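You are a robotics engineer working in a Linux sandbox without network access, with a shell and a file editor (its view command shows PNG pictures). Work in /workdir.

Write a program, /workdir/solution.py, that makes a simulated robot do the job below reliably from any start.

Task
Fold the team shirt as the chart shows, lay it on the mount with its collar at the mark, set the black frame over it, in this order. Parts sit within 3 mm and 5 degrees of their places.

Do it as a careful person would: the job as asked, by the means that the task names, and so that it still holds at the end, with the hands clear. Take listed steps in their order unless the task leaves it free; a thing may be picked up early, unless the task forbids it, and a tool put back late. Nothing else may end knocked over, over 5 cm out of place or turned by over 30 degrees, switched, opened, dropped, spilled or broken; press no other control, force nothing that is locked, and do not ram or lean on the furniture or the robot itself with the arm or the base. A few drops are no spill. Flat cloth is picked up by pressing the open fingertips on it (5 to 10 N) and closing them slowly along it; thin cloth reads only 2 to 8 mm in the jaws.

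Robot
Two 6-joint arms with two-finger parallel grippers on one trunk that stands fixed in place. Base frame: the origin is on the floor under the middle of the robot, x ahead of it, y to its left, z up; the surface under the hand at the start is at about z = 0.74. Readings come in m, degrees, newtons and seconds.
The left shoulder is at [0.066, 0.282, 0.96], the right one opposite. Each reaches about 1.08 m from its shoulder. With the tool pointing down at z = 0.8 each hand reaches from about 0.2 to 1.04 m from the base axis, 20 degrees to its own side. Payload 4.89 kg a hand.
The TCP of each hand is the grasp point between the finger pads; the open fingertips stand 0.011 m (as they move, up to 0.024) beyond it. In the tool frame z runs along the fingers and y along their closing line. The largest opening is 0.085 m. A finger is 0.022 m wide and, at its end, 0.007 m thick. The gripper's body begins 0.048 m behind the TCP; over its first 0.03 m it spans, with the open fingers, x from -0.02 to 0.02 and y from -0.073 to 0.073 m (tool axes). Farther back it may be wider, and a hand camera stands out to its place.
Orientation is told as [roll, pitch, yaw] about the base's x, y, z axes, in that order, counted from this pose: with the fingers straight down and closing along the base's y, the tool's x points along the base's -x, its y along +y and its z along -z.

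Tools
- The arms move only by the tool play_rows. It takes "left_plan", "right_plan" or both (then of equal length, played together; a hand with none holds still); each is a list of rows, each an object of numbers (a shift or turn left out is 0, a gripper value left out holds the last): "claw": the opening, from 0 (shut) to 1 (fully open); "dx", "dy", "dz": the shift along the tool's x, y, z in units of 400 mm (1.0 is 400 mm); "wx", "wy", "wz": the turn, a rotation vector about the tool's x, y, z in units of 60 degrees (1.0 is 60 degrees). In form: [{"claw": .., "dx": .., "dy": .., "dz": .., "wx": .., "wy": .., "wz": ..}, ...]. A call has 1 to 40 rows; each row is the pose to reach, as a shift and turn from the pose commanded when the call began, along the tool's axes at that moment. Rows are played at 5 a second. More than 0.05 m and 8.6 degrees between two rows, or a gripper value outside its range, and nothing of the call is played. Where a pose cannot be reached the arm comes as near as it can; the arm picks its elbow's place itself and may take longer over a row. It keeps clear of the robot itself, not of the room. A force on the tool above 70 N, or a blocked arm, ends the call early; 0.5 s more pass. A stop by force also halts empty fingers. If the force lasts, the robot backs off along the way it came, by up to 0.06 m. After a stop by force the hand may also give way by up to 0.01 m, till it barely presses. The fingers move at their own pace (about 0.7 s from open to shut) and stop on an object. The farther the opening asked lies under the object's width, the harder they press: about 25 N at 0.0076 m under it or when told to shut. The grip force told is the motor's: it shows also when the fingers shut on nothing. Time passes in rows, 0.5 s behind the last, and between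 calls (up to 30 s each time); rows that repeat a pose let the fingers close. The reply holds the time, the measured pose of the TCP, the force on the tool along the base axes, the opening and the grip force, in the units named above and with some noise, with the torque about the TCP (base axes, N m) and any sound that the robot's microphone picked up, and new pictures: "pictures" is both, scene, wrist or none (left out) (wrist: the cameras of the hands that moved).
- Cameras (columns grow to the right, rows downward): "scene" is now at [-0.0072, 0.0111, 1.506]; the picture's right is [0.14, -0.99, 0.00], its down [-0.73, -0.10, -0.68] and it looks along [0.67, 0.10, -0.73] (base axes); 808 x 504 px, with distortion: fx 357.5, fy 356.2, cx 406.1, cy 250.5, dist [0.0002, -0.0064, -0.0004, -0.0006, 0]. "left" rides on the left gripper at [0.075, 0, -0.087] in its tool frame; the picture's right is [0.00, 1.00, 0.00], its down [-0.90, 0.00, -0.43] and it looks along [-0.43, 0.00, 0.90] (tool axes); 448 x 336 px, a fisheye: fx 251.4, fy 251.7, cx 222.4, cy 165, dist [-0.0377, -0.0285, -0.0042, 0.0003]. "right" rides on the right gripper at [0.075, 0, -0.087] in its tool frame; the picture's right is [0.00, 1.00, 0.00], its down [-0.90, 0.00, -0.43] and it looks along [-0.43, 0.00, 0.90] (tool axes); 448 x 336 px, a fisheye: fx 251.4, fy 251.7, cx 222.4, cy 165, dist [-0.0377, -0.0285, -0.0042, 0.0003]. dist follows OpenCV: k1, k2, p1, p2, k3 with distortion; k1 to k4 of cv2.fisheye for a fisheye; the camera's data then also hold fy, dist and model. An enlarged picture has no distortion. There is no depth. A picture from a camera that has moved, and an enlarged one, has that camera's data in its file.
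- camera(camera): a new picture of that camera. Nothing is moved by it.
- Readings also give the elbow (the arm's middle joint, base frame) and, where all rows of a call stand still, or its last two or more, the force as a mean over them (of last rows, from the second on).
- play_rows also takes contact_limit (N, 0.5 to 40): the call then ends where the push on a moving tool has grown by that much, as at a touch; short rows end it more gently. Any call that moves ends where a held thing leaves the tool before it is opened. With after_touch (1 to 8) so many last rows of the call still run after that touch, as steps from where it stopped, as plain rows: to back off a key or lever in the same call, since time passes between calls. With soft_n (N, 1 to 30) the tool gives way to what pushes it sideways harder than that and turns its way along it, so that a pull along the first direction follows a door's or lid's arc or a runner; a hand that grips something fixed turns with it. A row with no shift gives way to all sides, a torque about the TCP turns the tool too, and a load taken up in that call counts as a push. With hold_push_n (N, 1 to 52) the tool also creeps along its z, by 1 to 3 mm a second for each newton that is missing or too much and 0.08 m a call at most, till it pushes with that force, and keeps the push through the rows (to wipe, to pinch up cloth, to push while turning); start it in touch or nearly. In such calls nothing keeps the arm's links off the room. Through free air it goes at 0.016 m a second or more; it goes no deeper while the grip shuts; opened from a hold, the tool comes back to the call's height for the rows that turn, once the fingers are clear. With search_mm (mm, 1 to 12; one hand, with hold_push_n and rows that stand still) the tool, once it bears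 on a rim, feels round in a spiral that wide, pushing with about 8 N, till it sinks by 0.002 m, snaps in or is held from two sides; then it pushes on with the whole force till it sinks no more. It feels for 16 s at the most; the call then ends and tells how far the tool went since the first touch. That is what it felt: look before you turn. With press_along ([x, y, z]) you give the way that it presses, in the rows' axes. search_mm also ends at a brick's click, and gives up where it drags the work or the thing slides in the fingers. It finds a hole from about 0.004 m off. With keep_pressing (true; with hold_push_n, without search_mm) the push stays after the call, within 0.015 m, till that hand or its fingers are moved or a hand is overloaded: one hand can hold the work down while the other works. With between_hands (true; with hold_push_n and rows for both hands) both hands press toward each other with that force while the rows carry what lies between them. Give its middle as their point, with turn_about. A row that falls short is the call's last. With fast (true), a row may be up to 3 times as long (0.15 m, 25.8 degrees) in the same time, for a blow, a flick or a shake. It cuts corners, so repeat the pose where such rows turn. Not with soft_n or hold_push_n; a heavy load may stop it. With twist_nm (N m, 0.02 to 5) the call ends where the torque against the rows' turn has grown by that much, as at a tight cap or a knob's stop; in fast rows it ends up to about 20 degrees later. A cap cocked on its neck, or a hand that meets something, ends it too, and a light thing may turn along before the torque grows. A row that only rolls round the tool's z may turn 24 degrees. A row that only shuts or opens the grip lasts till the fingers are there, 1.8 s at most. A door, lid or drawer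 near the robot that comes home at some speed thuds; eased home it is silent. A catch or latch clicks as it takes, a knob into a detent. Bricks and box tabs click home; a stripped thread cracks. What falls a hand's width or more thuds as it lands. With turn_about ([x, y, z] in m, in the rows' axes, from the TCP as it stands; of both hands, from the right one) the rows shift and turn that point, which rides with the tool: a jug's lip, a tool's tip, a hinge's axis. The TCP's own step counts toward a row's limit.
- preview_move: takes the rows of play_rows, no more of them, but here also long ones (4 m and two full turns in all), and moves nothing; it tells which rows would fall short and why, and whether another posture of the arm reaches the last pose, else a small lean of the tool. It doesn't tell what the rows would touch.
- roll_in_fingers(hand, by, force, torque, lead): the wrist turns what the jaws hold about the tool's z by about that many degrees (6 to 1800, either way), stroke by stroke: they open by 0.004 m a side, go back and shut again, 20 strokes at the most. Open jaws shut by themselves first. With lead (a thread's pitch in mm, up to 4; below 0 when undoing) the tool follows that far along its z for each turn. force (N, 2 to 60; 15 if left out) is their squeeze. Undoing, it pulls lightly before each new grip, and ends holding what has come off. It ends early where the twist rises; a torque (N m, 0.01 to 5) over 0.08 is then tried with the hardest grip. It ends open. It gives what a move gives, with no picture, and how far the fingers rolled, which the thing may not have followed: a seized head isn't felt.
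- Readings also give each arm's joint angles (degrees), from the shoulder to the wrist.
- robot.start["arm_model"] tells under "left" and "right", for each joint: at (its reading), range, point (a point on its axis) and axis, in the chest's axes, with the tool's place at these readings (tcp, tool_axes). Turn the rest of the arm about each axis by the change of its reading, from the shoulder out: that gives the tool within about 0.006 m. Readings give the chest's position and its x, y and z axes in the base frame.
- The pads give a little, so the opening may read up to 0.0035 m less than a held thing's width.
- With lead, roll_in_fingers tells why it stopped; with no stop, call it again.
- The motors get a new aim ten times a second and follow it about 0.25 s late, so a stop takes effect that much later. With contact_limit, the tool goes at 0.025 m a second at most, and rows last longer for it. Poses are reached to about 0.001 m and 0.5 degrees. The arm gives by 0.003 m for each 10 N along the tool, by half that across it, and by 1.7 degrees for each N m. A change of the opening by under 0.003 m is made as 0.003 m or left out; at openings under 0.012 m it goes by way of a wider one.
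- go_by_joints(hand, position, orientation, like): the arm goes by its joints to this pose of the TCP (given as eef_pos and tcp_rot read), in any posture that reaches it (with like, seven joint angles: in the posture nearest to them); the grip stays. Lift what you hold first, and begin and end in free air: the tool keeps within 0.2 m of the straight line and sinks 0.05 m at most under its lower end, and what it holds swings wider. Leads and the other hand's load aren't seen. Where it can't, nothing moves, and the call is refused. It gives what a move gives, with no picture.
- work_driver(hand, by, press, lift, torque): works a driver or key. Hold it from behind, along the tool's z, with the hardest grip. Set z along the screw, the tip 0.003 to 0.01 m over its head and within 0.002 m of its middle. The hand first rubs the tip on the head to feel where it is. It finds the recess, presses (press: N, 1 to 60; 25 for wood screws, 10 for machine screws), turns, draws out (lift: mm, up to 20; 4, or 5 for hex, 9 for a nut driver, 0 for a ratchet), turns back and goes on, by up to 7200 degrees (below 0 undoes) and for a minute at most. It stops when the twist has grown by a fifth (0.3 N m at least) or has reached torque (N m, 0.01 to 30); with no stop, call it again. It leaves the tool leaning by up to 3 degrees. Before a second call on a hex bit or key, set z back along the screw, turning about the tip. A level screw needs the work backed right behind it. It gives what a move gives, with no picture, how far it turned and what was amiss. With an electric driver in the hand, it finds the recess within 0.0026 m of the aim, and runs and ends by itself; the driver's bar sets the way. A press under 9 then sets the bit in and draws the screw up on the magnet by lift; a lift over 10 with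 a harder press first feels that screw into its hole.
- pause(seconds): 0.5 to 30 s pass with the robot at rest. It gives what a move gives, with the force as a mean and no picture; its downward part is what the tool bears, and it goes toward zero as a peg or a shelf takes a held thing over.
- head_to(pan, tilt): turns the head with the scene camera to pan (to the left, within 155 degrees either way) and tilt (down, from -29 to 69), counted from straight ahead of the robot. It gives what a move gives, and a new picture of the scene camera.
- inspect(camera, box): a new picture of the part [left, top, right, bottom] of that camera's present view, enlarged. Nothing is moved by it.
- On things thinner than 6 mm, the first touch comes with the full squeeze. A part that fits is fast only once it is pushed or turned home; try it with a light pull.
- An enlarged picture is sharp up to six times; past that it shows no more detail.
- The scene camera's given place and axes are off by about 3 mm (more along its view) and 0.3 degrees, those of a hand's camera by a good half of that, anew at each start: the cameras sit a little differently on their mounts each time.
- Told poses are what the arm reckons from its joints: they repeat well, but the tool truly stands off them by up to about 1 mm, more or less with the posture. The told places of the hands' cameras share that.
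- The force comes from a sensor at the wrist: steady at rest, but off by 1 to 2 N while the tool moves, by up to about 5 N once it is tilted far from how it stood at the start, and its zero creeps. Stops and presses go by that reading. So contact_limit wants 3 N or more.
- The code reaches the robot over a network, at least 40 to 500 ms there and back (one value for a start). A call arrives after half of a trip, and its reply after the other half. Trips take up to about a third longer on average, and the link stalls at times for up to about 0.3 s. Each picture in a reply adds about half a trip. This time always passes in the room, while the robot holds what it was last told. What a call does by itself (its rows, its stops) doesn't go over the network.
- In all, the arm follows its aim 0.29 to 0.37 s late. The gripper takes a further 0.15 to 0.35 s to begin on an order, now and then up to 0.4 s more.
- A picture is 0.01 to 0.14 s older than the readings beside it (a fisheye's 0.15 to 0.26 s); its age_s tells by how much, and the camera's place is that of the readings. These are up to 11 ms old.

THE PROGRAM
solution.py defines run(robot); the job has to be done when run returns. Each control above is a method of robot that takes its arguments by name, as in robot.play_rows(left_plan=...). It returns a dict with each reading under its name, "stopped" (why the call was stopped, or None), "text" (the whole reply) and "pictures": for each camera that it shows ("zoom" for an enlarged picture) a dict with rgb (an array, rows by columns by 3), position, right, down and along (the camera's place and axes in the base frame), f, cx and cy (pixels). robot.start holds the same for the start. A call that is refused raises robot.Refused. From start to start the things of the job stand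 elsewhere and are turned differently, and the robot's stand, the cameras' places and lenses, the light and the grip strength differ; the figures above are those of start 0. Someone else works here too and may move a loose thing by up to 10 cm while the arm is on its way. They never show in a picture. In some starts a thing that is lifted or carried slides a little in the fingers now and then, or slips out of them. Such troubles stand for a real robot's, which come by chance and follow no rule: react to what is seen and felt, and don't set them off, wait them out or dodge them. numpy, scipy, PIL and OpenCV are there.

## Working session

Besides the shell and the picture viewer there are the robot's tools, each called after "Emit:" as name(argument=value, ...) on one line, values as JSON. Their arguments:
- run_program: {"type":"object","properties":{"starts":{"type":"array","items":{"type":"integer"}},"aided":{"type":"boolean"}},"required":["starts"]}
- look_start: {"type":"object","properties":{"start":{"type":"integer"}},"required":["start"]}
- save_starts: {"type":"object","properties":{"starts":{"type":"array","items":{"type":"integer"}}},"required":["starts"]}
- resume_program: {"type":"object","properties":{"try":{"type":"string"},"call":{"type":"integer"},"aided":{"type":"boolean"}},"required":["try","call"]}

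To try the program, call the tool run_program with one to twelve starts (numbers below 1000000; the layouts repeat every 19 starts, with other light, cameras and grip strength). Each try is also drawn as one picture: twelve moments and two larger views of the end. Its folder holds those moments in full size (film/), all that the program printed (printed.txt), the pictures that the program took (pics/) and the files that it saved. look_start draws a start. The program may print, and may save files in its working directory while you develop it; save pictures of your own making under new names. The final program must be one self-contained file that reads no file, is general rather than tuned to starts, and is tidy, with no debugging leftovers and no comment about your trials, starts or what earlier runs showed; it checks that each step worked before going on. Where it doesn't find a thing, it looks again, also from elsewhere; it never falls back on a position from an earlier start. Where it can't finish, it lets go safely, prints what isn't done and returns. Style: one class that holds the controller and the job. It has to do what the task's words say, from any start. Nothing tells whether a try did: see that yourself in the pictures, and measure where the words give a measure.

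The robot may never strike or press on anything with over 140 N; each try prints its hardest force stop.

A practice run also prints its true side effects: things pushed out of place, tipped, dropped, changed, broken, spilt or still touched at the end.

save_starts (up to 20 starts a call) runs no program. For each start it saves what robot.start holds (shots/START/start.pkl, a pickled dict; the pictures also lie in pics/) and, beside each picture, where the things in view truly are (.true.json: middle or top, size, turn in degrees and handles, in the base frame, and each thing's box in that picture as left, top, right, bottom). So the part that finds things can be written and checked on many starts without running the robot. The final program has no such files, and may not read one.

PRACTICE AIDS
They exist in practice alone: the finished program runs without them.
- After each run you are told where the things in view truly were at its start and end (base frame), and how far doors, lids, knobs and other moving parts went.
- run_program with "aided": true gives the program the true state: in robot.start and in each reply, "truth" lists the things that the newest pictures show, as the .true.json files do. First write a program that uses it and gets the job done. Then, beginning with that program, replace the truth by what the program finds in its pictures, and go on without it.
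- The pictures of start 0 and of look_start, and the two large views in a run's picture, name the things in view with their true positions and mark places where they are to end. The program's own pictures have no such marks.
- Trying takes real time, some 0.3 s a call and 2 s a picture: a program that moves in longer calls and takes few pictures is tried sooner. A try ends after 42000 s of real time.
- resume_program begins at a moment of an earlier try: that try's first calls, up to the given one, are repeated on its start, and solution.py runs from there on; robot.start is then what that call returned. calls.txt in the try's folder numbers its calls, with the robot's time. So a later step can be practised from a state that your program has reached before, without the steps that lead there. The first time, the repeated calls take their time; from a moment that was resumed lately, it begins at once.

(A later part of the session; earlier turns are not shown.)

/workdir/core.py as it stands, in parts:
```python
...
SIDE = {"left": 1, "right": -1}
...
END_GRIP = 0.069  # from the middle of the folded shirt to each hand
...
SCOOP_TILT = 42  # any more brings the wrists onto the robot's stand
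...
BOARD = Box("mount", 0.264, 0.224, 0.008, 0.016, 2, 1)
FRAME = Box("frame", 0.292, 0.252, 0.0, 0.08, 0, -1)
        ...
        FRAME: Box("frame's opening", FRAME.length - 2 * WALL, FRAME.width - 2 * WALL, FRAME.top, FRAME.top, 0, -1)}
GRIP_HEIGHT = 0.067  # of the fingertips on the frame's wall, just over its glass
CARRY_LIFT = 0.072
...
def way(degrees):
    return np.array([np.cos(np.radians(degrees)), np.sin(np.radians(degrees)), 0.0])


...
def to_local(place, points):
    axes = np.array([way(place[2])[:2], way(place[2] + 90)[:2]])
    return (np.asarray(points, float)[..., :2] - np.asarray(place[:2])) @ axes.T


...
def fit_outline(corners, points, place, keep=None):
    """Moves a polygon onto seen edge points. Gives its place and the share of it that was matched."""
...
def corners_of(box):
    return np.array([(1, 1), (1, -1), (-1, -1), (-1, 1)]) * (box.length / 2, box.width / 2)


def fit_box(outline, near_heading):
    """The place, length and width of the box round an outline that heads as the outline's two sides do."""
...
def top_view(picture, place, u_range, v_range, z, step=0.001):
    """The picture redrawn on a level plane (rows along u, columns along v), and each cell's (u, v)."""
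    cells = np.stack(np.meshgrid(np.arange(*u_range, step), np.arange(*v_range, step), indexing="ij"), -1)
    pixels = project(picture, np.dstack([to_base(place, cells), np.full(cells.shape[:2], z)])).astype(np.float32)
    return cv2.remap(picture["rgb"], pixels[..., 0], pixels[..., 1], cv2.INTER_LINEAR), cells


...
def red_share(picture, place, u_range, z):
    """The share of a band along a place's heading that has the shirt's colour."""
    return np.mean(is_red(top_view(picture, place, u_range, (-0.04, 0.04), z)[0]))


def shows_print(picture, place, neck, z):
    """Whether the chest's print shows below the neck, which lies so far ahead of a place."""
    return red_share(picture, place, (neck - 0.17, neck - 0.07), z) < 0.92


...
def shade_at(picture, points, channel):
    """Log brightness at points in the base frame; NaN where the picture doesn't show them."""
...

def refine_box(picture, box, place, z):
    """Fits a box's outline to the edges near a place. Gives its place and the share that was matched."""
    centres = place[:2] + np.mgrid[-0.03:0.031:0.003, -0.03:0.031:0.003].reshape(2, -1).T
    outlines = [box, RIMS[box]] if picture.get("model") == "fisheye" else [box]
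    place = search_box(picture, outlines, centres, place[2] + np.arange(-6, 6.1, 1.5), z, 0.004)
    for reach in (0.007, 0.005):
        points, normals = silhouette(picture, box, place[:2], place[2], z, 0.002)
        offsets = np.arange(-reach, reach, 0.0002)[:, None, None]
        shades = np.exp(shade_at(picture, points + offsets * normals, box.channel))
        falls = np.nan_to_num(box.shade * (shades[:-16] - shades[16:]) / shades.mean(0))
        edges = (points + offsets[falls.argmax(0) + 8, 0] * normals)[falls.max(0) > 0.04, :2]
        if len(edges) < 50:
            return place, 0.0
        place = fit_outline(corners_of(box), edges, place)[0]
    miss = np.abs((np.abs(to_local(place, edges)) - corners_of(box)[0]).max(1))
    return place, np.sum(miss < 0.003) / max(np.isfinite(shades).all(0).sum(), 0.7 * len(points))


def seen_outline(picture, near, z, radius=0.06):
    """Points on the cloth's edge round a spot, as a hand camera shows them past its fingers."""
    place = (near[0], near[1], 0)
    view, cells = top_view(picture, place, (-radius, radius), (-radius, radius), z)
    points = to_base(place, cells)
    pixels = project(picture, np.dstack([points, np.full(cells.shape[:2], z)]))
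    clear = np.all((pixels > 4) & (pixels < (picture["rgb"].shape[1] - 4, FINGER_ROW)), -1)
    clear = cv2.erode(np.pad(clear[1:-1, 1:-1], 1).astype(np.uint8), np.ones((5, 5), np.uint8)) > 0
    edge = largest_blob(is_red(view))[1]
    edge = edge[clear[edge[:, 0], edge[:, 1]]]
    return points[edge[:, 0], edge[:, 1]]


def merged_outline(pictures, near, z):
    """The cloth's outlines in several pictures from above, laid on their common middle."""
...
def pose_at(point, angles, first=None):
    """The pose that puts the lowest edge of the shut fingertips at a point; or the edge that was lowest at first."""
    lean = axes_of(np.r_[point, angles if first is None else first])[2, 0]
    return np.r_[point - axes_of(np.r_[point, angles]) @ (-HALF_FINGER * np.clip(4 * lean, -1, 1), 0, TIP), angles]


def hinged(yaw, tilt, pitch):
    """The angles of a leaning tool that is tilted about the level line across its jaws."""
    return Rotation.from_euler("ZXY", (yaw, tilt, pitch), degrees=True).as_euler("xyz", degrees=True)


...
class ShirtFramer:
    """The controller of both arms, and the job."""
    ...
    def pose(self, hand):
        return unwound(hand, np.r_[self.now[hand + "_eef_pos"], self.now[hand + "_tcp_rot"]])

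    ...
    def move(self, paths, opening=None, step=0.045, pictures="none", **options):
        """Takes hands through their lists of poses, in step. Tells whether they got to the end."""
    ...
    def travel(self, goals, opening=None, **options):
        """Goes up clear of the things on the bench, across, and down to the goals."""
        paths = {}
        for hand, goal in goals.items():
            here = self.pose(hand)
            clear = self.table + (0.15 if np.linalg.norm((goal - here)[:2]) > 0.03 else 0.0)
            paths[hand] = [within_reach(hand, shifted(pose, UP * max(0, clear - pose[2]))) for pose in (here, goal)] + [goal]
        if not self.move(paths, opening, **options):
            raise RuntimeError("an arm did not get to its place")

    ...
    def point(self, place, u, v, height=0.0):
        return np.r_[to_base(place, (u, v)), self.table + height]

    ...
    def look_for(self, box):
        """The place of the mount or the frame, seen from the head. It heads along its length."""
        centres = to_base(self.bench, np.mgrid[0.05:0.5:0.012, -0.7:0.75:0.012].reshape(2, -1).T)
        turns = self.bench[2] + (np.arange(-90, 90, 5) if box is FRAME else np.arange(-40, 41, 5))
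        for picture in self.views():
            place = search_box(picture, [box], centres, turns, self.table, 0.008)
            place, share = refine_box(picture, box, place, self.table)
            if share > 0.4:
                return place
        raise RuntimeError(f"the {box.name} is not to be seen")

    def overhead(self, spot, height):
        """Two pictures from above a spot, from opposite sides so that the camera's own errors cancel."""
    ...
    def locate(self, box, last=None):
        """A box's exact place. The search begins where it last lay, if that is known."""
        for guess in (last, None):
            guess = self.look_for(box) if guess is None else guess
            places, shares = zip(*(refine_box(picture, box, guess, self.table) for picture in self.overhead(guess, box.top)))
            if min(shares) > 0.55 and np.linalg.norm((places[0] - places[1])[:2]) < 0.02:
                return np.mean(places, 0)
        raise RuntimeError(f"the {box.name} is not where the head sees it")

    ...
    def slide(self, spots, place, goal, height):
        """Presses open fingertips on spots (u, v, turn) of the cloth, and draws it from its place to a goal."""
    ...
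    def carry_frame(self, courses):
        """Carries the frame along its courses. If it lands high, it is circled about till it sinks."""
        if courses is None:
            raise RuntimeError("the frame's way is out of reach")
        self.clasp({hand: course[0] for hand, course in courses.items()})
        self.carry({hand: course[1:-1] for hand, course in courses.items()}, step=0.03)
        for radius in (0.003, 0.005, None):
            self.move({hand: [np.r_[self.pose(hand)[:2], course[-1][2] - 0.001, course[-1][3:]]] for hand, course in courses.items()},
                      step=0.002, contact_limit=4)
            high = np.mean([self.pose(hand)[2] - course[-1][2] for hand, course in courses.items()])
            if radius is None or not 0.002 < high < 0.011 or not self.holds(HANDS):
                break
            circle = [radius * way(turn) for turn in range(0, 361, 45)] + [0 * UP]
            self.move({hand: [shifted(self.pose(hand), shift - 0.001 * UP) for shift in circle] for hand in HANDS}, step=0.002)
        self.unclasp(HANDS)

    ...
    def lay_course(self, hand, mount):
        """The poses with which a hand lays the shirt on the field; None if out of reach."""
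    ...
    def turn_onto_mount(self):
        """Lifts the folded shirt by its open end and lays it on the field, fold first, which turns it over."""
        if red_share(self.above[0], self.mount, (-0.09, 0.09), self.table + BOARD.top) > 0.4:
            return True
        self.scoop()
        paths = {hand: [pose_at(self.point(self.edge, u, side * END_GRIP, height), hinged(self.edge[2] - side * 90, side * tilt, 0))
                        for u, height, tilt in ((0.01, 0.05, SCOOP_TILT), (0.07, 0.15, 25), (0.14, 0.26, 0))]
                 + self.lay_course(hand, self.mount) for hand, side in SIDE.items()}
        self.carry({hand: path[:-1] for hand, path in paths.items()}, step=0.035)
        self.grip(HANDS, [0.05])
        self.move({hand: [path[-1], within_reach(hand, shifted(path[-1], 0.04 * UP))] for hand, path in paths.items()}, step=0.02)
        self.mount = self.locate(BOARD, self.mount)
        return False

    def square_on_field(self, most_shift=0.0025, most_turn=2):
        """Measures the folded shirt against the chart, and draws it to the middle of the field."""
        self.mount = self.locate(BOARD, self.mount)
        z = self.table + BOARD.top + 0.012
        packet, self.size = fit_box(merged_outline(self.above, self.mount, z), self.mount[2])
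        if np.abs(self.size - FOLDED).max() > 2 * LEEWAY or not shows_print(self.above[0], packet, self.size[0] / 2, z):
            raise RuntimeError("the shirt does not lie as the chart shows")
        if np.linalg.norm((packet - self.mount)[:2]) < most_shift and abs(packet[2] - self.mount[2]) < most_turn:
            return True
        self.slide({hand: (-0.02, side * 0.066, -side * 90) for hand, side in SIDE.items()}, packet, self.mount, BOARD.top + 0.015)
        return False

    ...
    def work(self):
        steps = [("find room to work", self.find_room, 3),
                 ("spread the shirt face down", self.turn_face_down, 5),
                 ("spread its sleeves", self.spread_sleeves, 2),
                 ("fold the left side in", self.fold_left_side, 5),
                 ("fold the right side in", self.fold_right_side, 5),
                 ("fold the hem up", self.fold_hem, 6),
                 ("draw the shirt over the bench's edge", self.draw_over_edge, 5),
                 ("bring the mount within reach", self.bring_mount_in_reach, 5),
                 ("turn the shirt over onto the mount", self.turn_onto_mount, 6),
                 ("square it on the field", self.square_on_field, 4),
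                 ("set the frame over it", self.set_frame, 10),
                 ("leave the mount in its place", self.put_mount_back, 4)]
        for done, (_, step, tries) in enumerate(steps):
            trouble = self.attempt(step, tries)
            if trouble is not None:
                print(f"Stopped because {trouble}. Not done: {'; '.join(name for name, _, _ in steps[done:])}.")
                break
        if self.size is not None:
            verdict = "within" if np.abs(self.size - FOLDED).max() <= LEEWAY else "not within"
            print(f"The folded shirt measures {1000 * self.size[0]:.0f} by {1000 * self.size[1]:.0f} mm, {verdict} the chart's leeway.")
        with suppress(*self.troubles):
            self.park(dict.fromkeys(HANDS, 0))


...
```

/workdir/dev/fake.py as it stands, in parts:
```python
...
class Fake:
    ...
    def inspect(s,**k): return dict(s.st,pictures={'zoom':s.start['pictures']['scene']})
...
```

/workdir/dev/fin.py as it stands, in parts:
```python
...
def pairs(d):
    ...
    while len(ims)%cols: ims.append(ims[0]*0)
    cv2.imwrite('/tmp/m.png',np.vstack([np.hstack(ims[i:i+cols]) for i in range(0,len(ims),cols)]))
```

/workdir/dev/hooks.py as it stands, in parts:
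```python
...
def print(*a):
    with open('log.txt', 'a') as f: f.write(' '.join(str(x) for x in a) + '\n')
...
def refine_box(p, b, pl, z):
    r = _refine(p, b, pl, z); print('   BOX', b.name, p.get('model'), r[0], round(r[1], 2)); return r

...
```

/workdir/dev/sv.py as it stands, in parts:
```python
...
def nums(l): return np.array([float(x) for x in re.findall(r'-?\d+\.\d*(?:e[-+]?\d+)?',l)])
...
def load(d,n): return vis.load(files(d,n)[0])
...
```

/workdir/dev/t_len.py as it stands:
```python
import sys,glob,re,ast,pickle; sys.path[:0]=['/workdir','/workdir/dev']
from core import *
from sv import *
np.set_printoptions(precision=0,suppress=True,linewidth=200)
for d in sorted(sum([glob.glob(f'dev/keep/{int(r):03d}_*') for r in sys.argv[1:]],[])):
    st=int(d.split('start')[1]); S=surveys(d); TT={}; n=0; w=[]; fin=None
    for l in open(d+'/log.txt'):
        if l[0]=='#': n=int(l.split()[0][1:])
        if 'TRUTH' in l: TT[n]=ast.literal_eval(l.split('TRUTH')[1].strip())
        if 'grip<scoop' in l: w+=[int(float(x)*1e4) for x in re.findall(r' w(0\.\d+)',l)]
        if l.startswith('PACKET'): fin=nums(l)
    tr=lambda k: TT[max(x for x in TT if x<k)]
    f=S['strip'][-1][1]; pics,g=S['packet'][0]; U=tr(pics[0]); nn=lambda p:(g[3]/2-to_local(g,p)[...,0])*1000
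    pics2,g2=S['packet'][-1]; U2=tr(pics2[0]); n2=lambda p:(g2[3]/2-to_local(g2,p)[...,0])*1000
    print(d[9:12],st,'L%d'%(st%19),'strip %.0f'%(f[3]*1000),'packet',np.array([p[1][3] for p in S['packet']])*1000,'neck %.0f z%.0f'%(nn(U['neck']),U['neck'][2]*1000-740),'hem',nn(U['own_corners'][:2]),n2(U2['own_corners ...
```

```bash
cd /workdir && python3 - <<'E'
s=open('core.py').read()
def rep(a,b,n=1):
    global s
    assert s.count(a)==n,(a,s.count(a))
    s=s.replace(a,b)
rep('''Gives its place and the share that was matched."""
    centres''','''Gives its place, and the matched share of each side in view."""
    centres''')
rep('''        edges = (points + offsets[falls.argmax(0) + 8, 0] * normals)[falls.max(0) > 0.04, :2]
        if len(edges) < 50:
            return place, 0.0
        place = fit_outline(corners_of(box), edges, place)[0]
    miss = np.abs((np.abs(to_local(place, edges)) - corners_of(box)[0]).max(1))
    return place, np.sum(miss < 0.003) / max(np.isfinite(shades).all(0).sum(), 0.7 * len(points))
''','''        edges = (points + offsets[falls.argmax(0) + 8, 0] * normals)[:, :2]
        sharp = falls.max(0) > 0.04
        if sharp.sum() < 50:
            return place, [0.0]
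        place = fit_outline(corners_of(box), edges[sharp], place)[0]
    matched = sharp & (np.abs((np.abs(to_local(place, edges)) - corners_of(box)[0]).max(1)) < 0.004)
    sides = [np.isfinite(shades).all(0) & (normals @ way(place[2] + turn) > 0.7) for turn in range(0, 360, 90)]
    return place, [matched[side].mean() for side in sides if side.sum() > 12]
''')
open('core.py','w').write(s)
E
cat > dev/t_share.py <<'E'
import sys,glob,re,json,os,pickle; sys.path[:0]=['/workdir','/workdir/dev']
from core import *
import vis
from sv import nums
from multiprocessing import Pool
def one(d):
    fs=sorted(glob.glob(d+'/pics/*_left.png')+glob.glob(d+'/pics/*_right.png'))[2:]
    fs=[f for f in fs if json.load(open(f[:-3]+'json'))['position'][2]>1.05]
    n=0; B=[]; jobs=[]; rng=np.random.default_rng(int(d[-3:]))
    for l in open(d+'/log.txt'):
        if re.match(r'#\d+ play_rows (grip<)+overhead',l): n+=1; B=[]
        if 'BOX' in l and 'fish' in l:
            B.append(nums(l)[:3])
            if len(B)==2: jobs.append((FRAME if 'frame' in l else BOARD,fs[n-2:n],np.mean(B,0)))
    if n!=len(fs): return []
    out=[]
    for box,ff,b in jobs:
        if box is BOARD and rng.random()<.5: continue
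        P=[vis.load(f) for f in ff]; row=[int(d[-3:]),box is FRAME]
        for g in (b,b+way(rng.uniform(0,360))*rng.uniform(.04,.1)):
            R=[refine_box(p,box,g,.74) for p in P]
            row+=[min(min(r[1]) for r in R),min(len(r[1]) for r in R),np.linalg.norm((R[0][0]-R[1][0])[:2])*1000,np.linalg.norm((R[0][0]/2+R[1][0]/2-b)[:2])*1000]
        out.append(row)
    return out
A=np.array(sum(Pool(2).map(one,sorted(glob.glob('dev/keep/02[012]_*')+glob.glob('dev/keep/016_*'))),[])); np.save('/tmp/A.npy',A)
np.set_printoptions(precision=2,suppress=True,linewidth=200); q=[0,1,5,25,50,75,95,99,100]
for k in (0,1):
    a=A[A[:,1]==k]; print('frame' if k else 'mount',len(a)); print(np.percentile(a[:,2:6],q,axis=0).T); W=a[(a[:,9]>6)&(a[:,8]<20)]; print('wrong',len(W),np.percentile(W[:,6],q))
E
OMP_NUM_THREADS=1 OPENBLAS_NUM_THREADS=1 timeout 570 python3 dev/t_share.py
```

```text
mount 160
[[0.64 0.72 0.89 1.   1.   1.   1.   1.   1.  ]
 [4.   4.   4.   4.   4.   4.   4.   4.   4.  ]
 [0.31 0.38 0.81 3.23 4.44 6.05 8.39 9.01 9.19]
 [0.   0.01 0.01 0.02 0.03 0.05 0.09 0.17 0.42]]
wrong 127 [0.   0.   0.   0.   0.   0.   0.23 0.38 0.45]
frame 278
[[ 0.    0.11  0.23  0.53  0.79  0.98  1.    1.    1.  ]
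 [ 3.    3.    3.    4.    4.    4.    4.    4.    4.  ]
 [ 0.23  0.62  1.28  3.67  5.59  7.84 13.03 17.49 23.4 ]
 [ 0.    0.01  0.01  0.03  0.07  0.71  5.7   9.23  9.51]]
wrong 205 [0.   0.   0.   0.   0.   0.09 0.47 0.71 0.89]
```

```bash
cd /workdir && python3 - <<'E'
s=open('dev/t_share.py').read()
s=s.replace("if box is BOARD and rng.random()<.5: continue","if box is BOARD: continue")
s=s.replace("row=[int(d[-3:]),box is FRAME]","on=red_share(P[0],b,(-.09,.09),.77)>.3; row=[int(d[-3:]),on]")
s=s.replace("refine_box(p,box,g,.74)","refine_box(p,box,g,.74+.008*on)").replace("out.append(row)","out.append(row+[int(ff[0].split('/')[-1][:3]),*b])").replace("'frame' if k else 'mount'","'on mount' if k else 'on bench'")
open('dev/t_share2.py','w').write(s)
E
OMP_NUM_THREADS=1 OPENBLAS_NUM_THREADS=1 timeout 570 python3 dev/t_share2.py; python3 -c "
import numpy as np; np.set_printoptions(precision=2,suppress=True,linewidth=200)
A=np.load('/tmp/A.npy'); print(A[np.argsort(A[:,2])[:12]][:,[0,1,2,3,4,5,10,11,12,13]])"
```

```text
on bench 124
[[ 0.17  0.18  0.25  0.61  0.83  0.98  1.    1.    1.  ]
 [ 3.    3.    3.    4.    4.    4.    4.    4.    4.  ]
 [ 0.23  0.74  1.62  3.89  5.49  7.21 12.72 20.09 23.4 ]
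 [ 0.    0.    0.01  0.02  0.03  0.05  1.45  6.64  8.45]]
wrong 98 [0.   0.   0.   0.   0.   0.01 0.08 0.58 0.71]
on mount 154
[[ 0.62  0.66  0.93  0.98  0.99  1.    1.    1.    1.  ]
 [ 4.    4.    4.    4.    4.    4.    4.    4.    4.  ]
 [ 0.37  0.58  1.41  2.95  4.83  6.03  9.    9.49 11.86]
 [ 0.07  0.1   0.18  0.41  0.95  2.02  5.27  7.1   8.21]]
wrong 114 [0.   0.   0.   0.   0.   0.06 0.24 0.44 0.85]
[[921.     0.     0.17   4.     4.87   0.02 216.     0.72   0.49 -55.69]
 [921.     0.     0.18   4.     4.7    0.04 251.     0.72   0.49 -55.63]
 [921.     0.     0.2    4.     4.6    0.01 258.     0.72   0.49 -55.64]
 [921.     0.     0.2    4.     4.47   0.05 237.     0.72   0.49 -55.69]
 [921.     0.     0.22   4.     4.46   0.01 223.     0.72   0.49 -55.68]
 [921.     0.     0.22   4.     4.91   0.08 244.     0.72   0.49 -55.65]
 [921.     0.     0.24   4.     5.41   0.04 230.     0.72   0.49 -55.76]
 [467.     0.     0.3    3.    23.4    4.65 357.     0.86   0.11  75.74]
 [467.     0.     0.34   4.     8.9    0.06 291.     0.8    0.34  75.62]
 [921.     0.     0.34   4.     5.57   0.03 265.     0.72   0.49 -55.67]
 [467.     0.     0.37   4.     8.71   0.02  38.     0.79   0.33  72.47]
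 [847.     0.     0.39   4.     3.55   0.03 267.     0.81   0.34  80.75]]
```

```bash
cd /workdir && cat > /tmp/v.py <<'E'
import sys,glob,inspect; sys.path[:0]=['/workdir','/workdir/dev']
import core
from core import *
import vis
src=inspect.getsource(core.refine_box).replace('def refine_box','def rb'); src=src[:src.index('    sides =')]+"    return place,edges,matched,sharp\n"; exec(src)
A=np.load('/tmp/A.npy'); A=A[A[:,1]==0]; A=A[np.argsort(A[:,2])]; ims=[]; seen=set()
for a in A:
    if a[0] in seen: continue
    seen.add(a[0]); f=glob.glob(f'dev/keep/0*_start{int(a[0])}/pics/{int(a[10]):03d}_*.png')[0]; p=vis.load(f)
    pl,e,m,s=rb(p,FRAME,a[11:14],.74)
    v=top_view(p,pl,(-.18,.18),(-.16,.16),.82,.0008)[0][:450,:400,::-1].copy()
    for (u,w),ok,sh in zip(to_local(pl,e)[::2],m[::2],s[::2]): cv2.circle(v,(int((w+.16)/.0008),int((u+.18)/.0008)),1,(0,200,0) if ok else (0,0,255) if sh else (255,0,0),-1)
    cv2.putText(v,'%d %.2f'%(a[0],a[2]),(3,13),0,.5,(0,160,0),2); ims.append(v)
    if len(ims)==8: break
cv2.imwrite('/tmp/m.png',np.vstack([np.hstack(ims[:4]),np.hstack(ims[4:])]))
E
python3 /tmp/v.py
```

```text
(no output)
```

View /tmp/m.png

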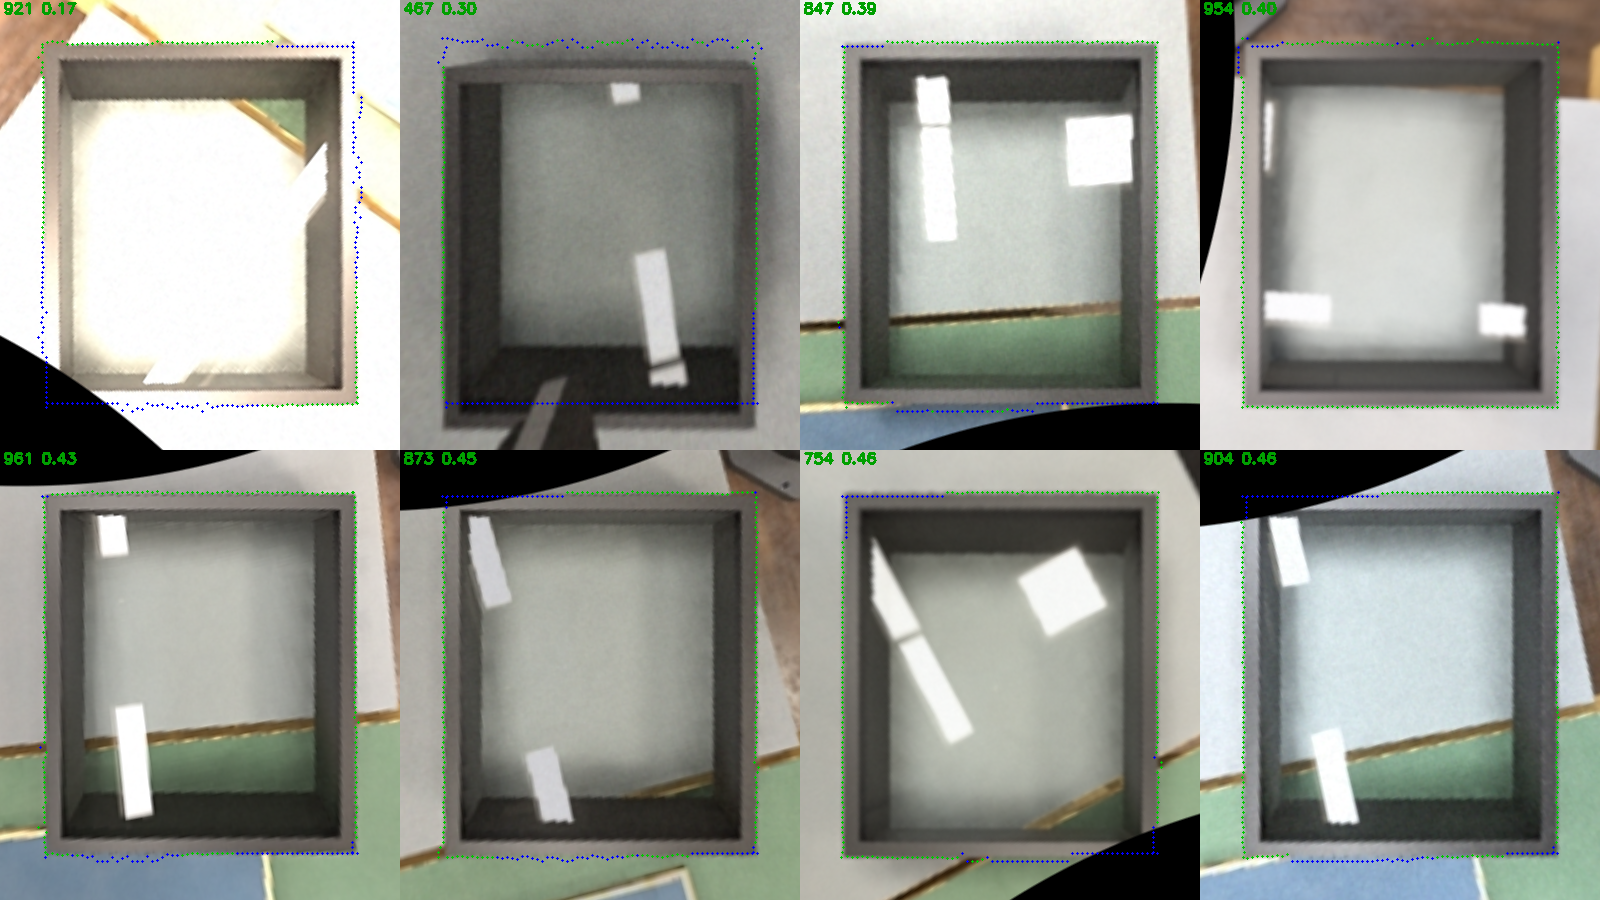

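```bash
cd /workdir && python3 - <<'E'
s=open('core.py').read()
def rep(a,b,n=1):
    global s
    assert s.count(a)==n,(a,s.count(a))
    s=s.replace(a,b)
rep('''        shades = np.exp(shade_at(picture, points + offsets * normals, box.channel))
        falls = np.nan_to_num(box.shade * (shades[:-16] - shades[16:]) / shades.mean(0))
''','''        shades = np.exp(np.stack([shade_at(picture, points + offsets * normals, channel) for channel in range(3)], -1))
        falls = np.nan_to_num(box.shade * (shades[:-16] - shades[16:]) / shades.mean(0)).max(-1)
''')
rep('np.isfinite(shades).all(0) & (normals','np.isfinite(shades).all((0, 2)) & (normals')
rep('''            place, share = refine_box(picture, box, place, self.table)
            if share > 0.4:
''','''            place, shares = refine_box(picture, box, place, self.table)
            if sum(shares) > 1.6:
''')
rep('''            places, shares = zip(*(refine_box(picture, box, guess, self.table) for picture in self.overhead(guess, box.top)))
            if min(shares) > 0.55 and np.linalg.norm((places[0] - places[1])[:2]) < 0.02:
                return np.mean(places, 0)
''','''            pictures = self.overhead(guess, box.top)
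            fits = [box_from_above(pictures, box, guess, self.table + rest) for rest in RESTS[box]]
            place, share = max(fits, key=lambda fit: fit[1])
            if share > 0.35:
                return place
''')
rep('''def seen_outline(''','''def box_from_above(pictures, box, near, z):
    """A box's place by two pictures, and the matched share of its worst side; 0 if the pictures disagree."""
    places, shares = zip(*(refine_box(picture, box, near, z) for picture in pictures))
    return np.mean(places, 0), np.concatenate(shares).min() * (np.linalg.norm((places[0] - places[1])[:2]) < 0.02)


def seen_outline(''')
rep('''GRIP_HEIGHT = ''','''RESTS = {BOARD: [0.0], FRAME: [0.0, BOARD.foot]}  # the heights over the bench at which each may stand
GRIP_HEIGHT = ''')
open('core.py','w').write(s)
s=open('dev/t_share.py').read()
s=s.replace("""            R=[refine_box(p,box,g,.74) for p in P]
""","""            R=[box_from_above(P,box,g,.74+r) for r in RESTS[box]]; k=np.argmax([r[1] for r in R]); row+=[R[k][1],k,0,np.linalg.norm((R[k][0]-b)[:2])*1000]; continue
""").replace("+glob.glob('dev/keep/016_*')","")
open('dev/t_share.py','w').write(s)
E
OMP_NUM_THREADS=1 OPENBLAS_NUM_THREADS=1 timeout 575 python3 dev/t_share.py
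```

```text
mount 134
[[0.77 0.89 0.94 1.   1.   1.   1.   1.   1.  ]
 [0.   0.   0.   0.   0.   0.   0.   0.   0.  ]
 [0.   0.   0.   0.   0.   0.   0.   0.   0.  ]
 [0.   0.01 0.01 0.02 0.03 0.04 0.09 0.21 0.21]]
wrong 130 [0.   0.   0.   0.   0.   0.   0.24 0.42 0.54]
frame 220
[[0.41 0.52 0.66 0.97 0.99 1.   1.   1.   1.  ]
 [0.   0.   0.   0.   0.   1.   1.   1.   1.  ]
 [0.   0.   0.   0.   0.   0.   0.   0.   0.  ]
 [0.   0.01 0.02 0.06 0.33 1.29 4.27 7.   9.21]]
wrong 215 [0.   0.   0.   0.   0.01 0.17 0.45 0.82 0.84]
```

```bash
cd /workdir && sed -i 's/if share > 0.35:/if share > 0.3:/' core.py && cat > /tmp/v.py <<'E'
import sys,glob,re,pickle; sys.path[:0]=['/workdir','/workdir/dev']
from core import *
import vis, fin
from sv import nums
np.set_printoptions(precision=1,suppress=True,linewidth=200)
for d in sorted(glob.glob('dev/keep/023_*'))[:12:3]:
    P,f,size,a=fin.pairs(d)['laid']; out=[]
    for g in (1,1.3,1.6,.5):
        Q=[dict(p,rgb=np.clip(p['rgb']*float(g),0,255).astype(np.uint8)) for p in P]
        pl,sh=box_from_above(Q,BOARD,f+(.01,.01,2),.74); pk,sz=fit_box(merged_outline(Q,f,.768),f[2])
        out.append(f'g{g} {sh:.2f} {(pl-f)[:2]*1000} {sz*1000} {shows_print(Q[0],pk,sz[0]/2,.768)}')
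    print(d[-3:],' | '.join(out))
low=[]
for d in sorted(glob.glob('dev/keep/022_*')):
    fs=sorted(glob.glob(d+'/pics/*_scene.png'))[1:]; n=0
    for l in open(d+'/log.txt'):
        if re.match(r'#\d+ head_to',l): n+=1
        if 'BOX' in l and 'radial' in l:
            b=nums(l); box=FRAME if 'frame' in l else BOARD; pl,sh=refine_box(vis.load(fs[n-1]),box,b[:3]+(.005,-.005,2),.74); low.append((box is FRAME,sum(sh),np.linalg.norm((pl-b[:3])[:2])*1000))
low=np.array(low); print([np.percentile(low[low[:,0]==k,1:],[0,10,50,100],axis=0).T.tolist() for k in (0,1)])
E
OMP_NUM_THREADS=1 python3 /tmp/v.py | sed 's/\(\.[0-9][0-9]\)[0-9]*/\1/g'
```

```text
Traceback (most recent call last):
  File "/tmp/v.py", line 7, in <module>
    P,f,size,a=fin.pairs(d)['laid']; out=[]
               ~~~~~~~~~^^^
  File "/workdir/dev/fin.py", line 20, in pairs
    if min(x[1] for x in r)>.55 and not is_red(top_view(P[0],r[0][0],(-.1,.1),(.118,.122),.748)[0]).any() and (lambda v:(v[...,0].mean()-v[...,2].mean())/v[...,0].mean()>.25)(top_view(P[0],r[0][0],(-.1,.1),(-.122,-.117),.748)[0].astype(float)): kind='laid'; f=np.mean([x[0] for x in r],0)
       ^^^^^^^^^^^^^^^^^^^^^^^^
TypeError: '>' not supported between instances of 'list' and 'float'
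```

```bash
cd /workdir && sed -i 's/min(x\[1\] for x in r)>.55/min(np.mean(x[1]) for x in r)>.55/' dev/fin.py && sed -i 's/r\[0\], round(r\[1\], 2)); return r\n//; /^_refine/,/return r/ s/round(r\[1\], 2)/round(float(min(r[1])), 2)/' dev/hooks.py && grep -n "BOX" dev/hooks.py; OMP_NUM_THREADS=1 python3 /tmp/v.py | sed 's/\(\.[0-9][0-9]\)[0-9]*/\1/g'
```

```text
43:    r = _refine(p, b, pl, z); print('   BOX', b.name, p.get('model'), r[0], round(float(min(r[1])), 2)); return r
969 g1 1.00 [-0.  0.] [217.8 182. ] True | g1.3 1.00 [0. 0.] [218. 182.] True | g1.6 1.00 [ 0. -0.] [217.9 180.2] True | g0.5 1.00 [-0.  0.] [217.6 181.8] True
972 g1 1.00 [ 0. -0.] [218.4 179.8] True | g1.3 1.00 [0.2 0.2] [218.6 179.5] True | g1.6 1.00 [0.2 0.2] [218.4 178.4] True | g0.5 1.00 [ 0. -0.] [219.  179.9] True
975 g1 1.00 [ 0. -0.] [223.6 184.6] True | g1.3 1.00 [0.1 0. ] [223.7 183.1] True | g1.6 1.00 [0.2 0.1] [221.9 182.7] True | g0.5 1.00 [-0.  0.] [223.5 183.8] True
978 g1 1.00 [-0. -0.] [210.8 179.9] True | g1.3 1.00 [0.1 0. ] [210.7 179.6] True | g1.6 1.00 [0.2 0.1] [209.2 177.9] True | g0.5 1.00 [-0.  0.] [210.9 179.5] True
[[[2.73, 2.94, 3.75, 4.0], [0.05, 0.19, 0.66, 4.34]], [[3.06, 3.88, 4.0, 4.0], [0.00, 0.04, 0.17, 1.05]]]
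```

```bash
cd /workdir && python3 - <<'E'
s=open('core.py').read()
def rep(a,b,n=1):
    global s
    assert s.count(a)==n,(a,s.count(a))
    s=s.replace(a,b)
rep('''            self.move({hand: [np.r_[self.pose(hand)[:2], course[-1][2] - 0.001, course[-1][3:]]] for hand, course in courses.items()},
                      step=0.002, contact_limit=4)
''','''            self.move({hand: [np.r_[self.pose(hand)[:2], course[-1][2] - 0.001, course[-1][3:]]]
                       for hand, course in courses.items()}, step=0.002, contact_limit=4)
''')
rep('''        paths = {hand: [pose_at(self.point(self.edge, u, side * END_GRIP, height), hinged(self.edge[2] - side * 90, side * tilt, 0))
                        for u, height, tilt in ((0.01, 0.05, SCOOP_TILT), (0.07, 0.15, 25), (0.14, 0.26, 0))]
                 + self.lay_course(hand, self.mount) for hand, side in SIDE.items()}
''','''        paths = {}
        for hand, side in SIDE.items():
            rise = [pose_at(self.point(self.edge, u, side * END_GRIP, height), hinged(self.edge[2] - side * 90, side * tilt, 0))
                    for u, height, tilt in ((0.01, 0.05, SCOOP_TILT), (0.07, 0.15, 25), (0.14, 0.26, 0))]
            paths[hand] = rise + self.lay_course(hand, self.mount)
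''')
rep('''        self.slide({hand: (-0.02, side * 0.066, -side * 90) for hand, side in SIDE.items()}, packet, self.mount, BOARD.top + 0.015)
''','''        spots = {hand: (-0.02, side * 0.066, -side * 90) for hand, side in SIDE.items()}
        self.slide(spots, packet, self.mount, BOARD.top + 0.015)
''')
rep('''            print(f"The folded shirt measures {1000 * self.size[0]:.0f} by {1000 * self.size[1]:.0f} mm, {verdict} the chart's leeway.")
''','''            length, width = 1000 * self.size
            print(f"The folded shirt measures {length:.0f} by {width:.0f} mm, {verdict} the chart's leeway.")
''')
open('core.py','w').write(s)
E
cat > dev/x13.py <<'E'
def dev(robot):
    global HEM_CREASE, OVERHANG
    HEM_CREASE, OVERHANG = [(0.186, (0.046, 0.055)), (0.183, (0.048, 0.057))][VAR % 2]
    print('NOTE', HEM_CREASE)
    ShirtFramer(robot).work()
E
./mk x13; cp core.py dev/core_024.py; python3 dev/fake.py 3 | cut -c1-200
```

```text
3 ; 418.3 ; [0,0] [0,0] [0,0] [0,0] slide0.00 push[-0.03  0.18] lay[0,0] drag carry[0,0] drag ("The folded shirt measures 220 by 180 mm,within the chart's leeway.",)
```

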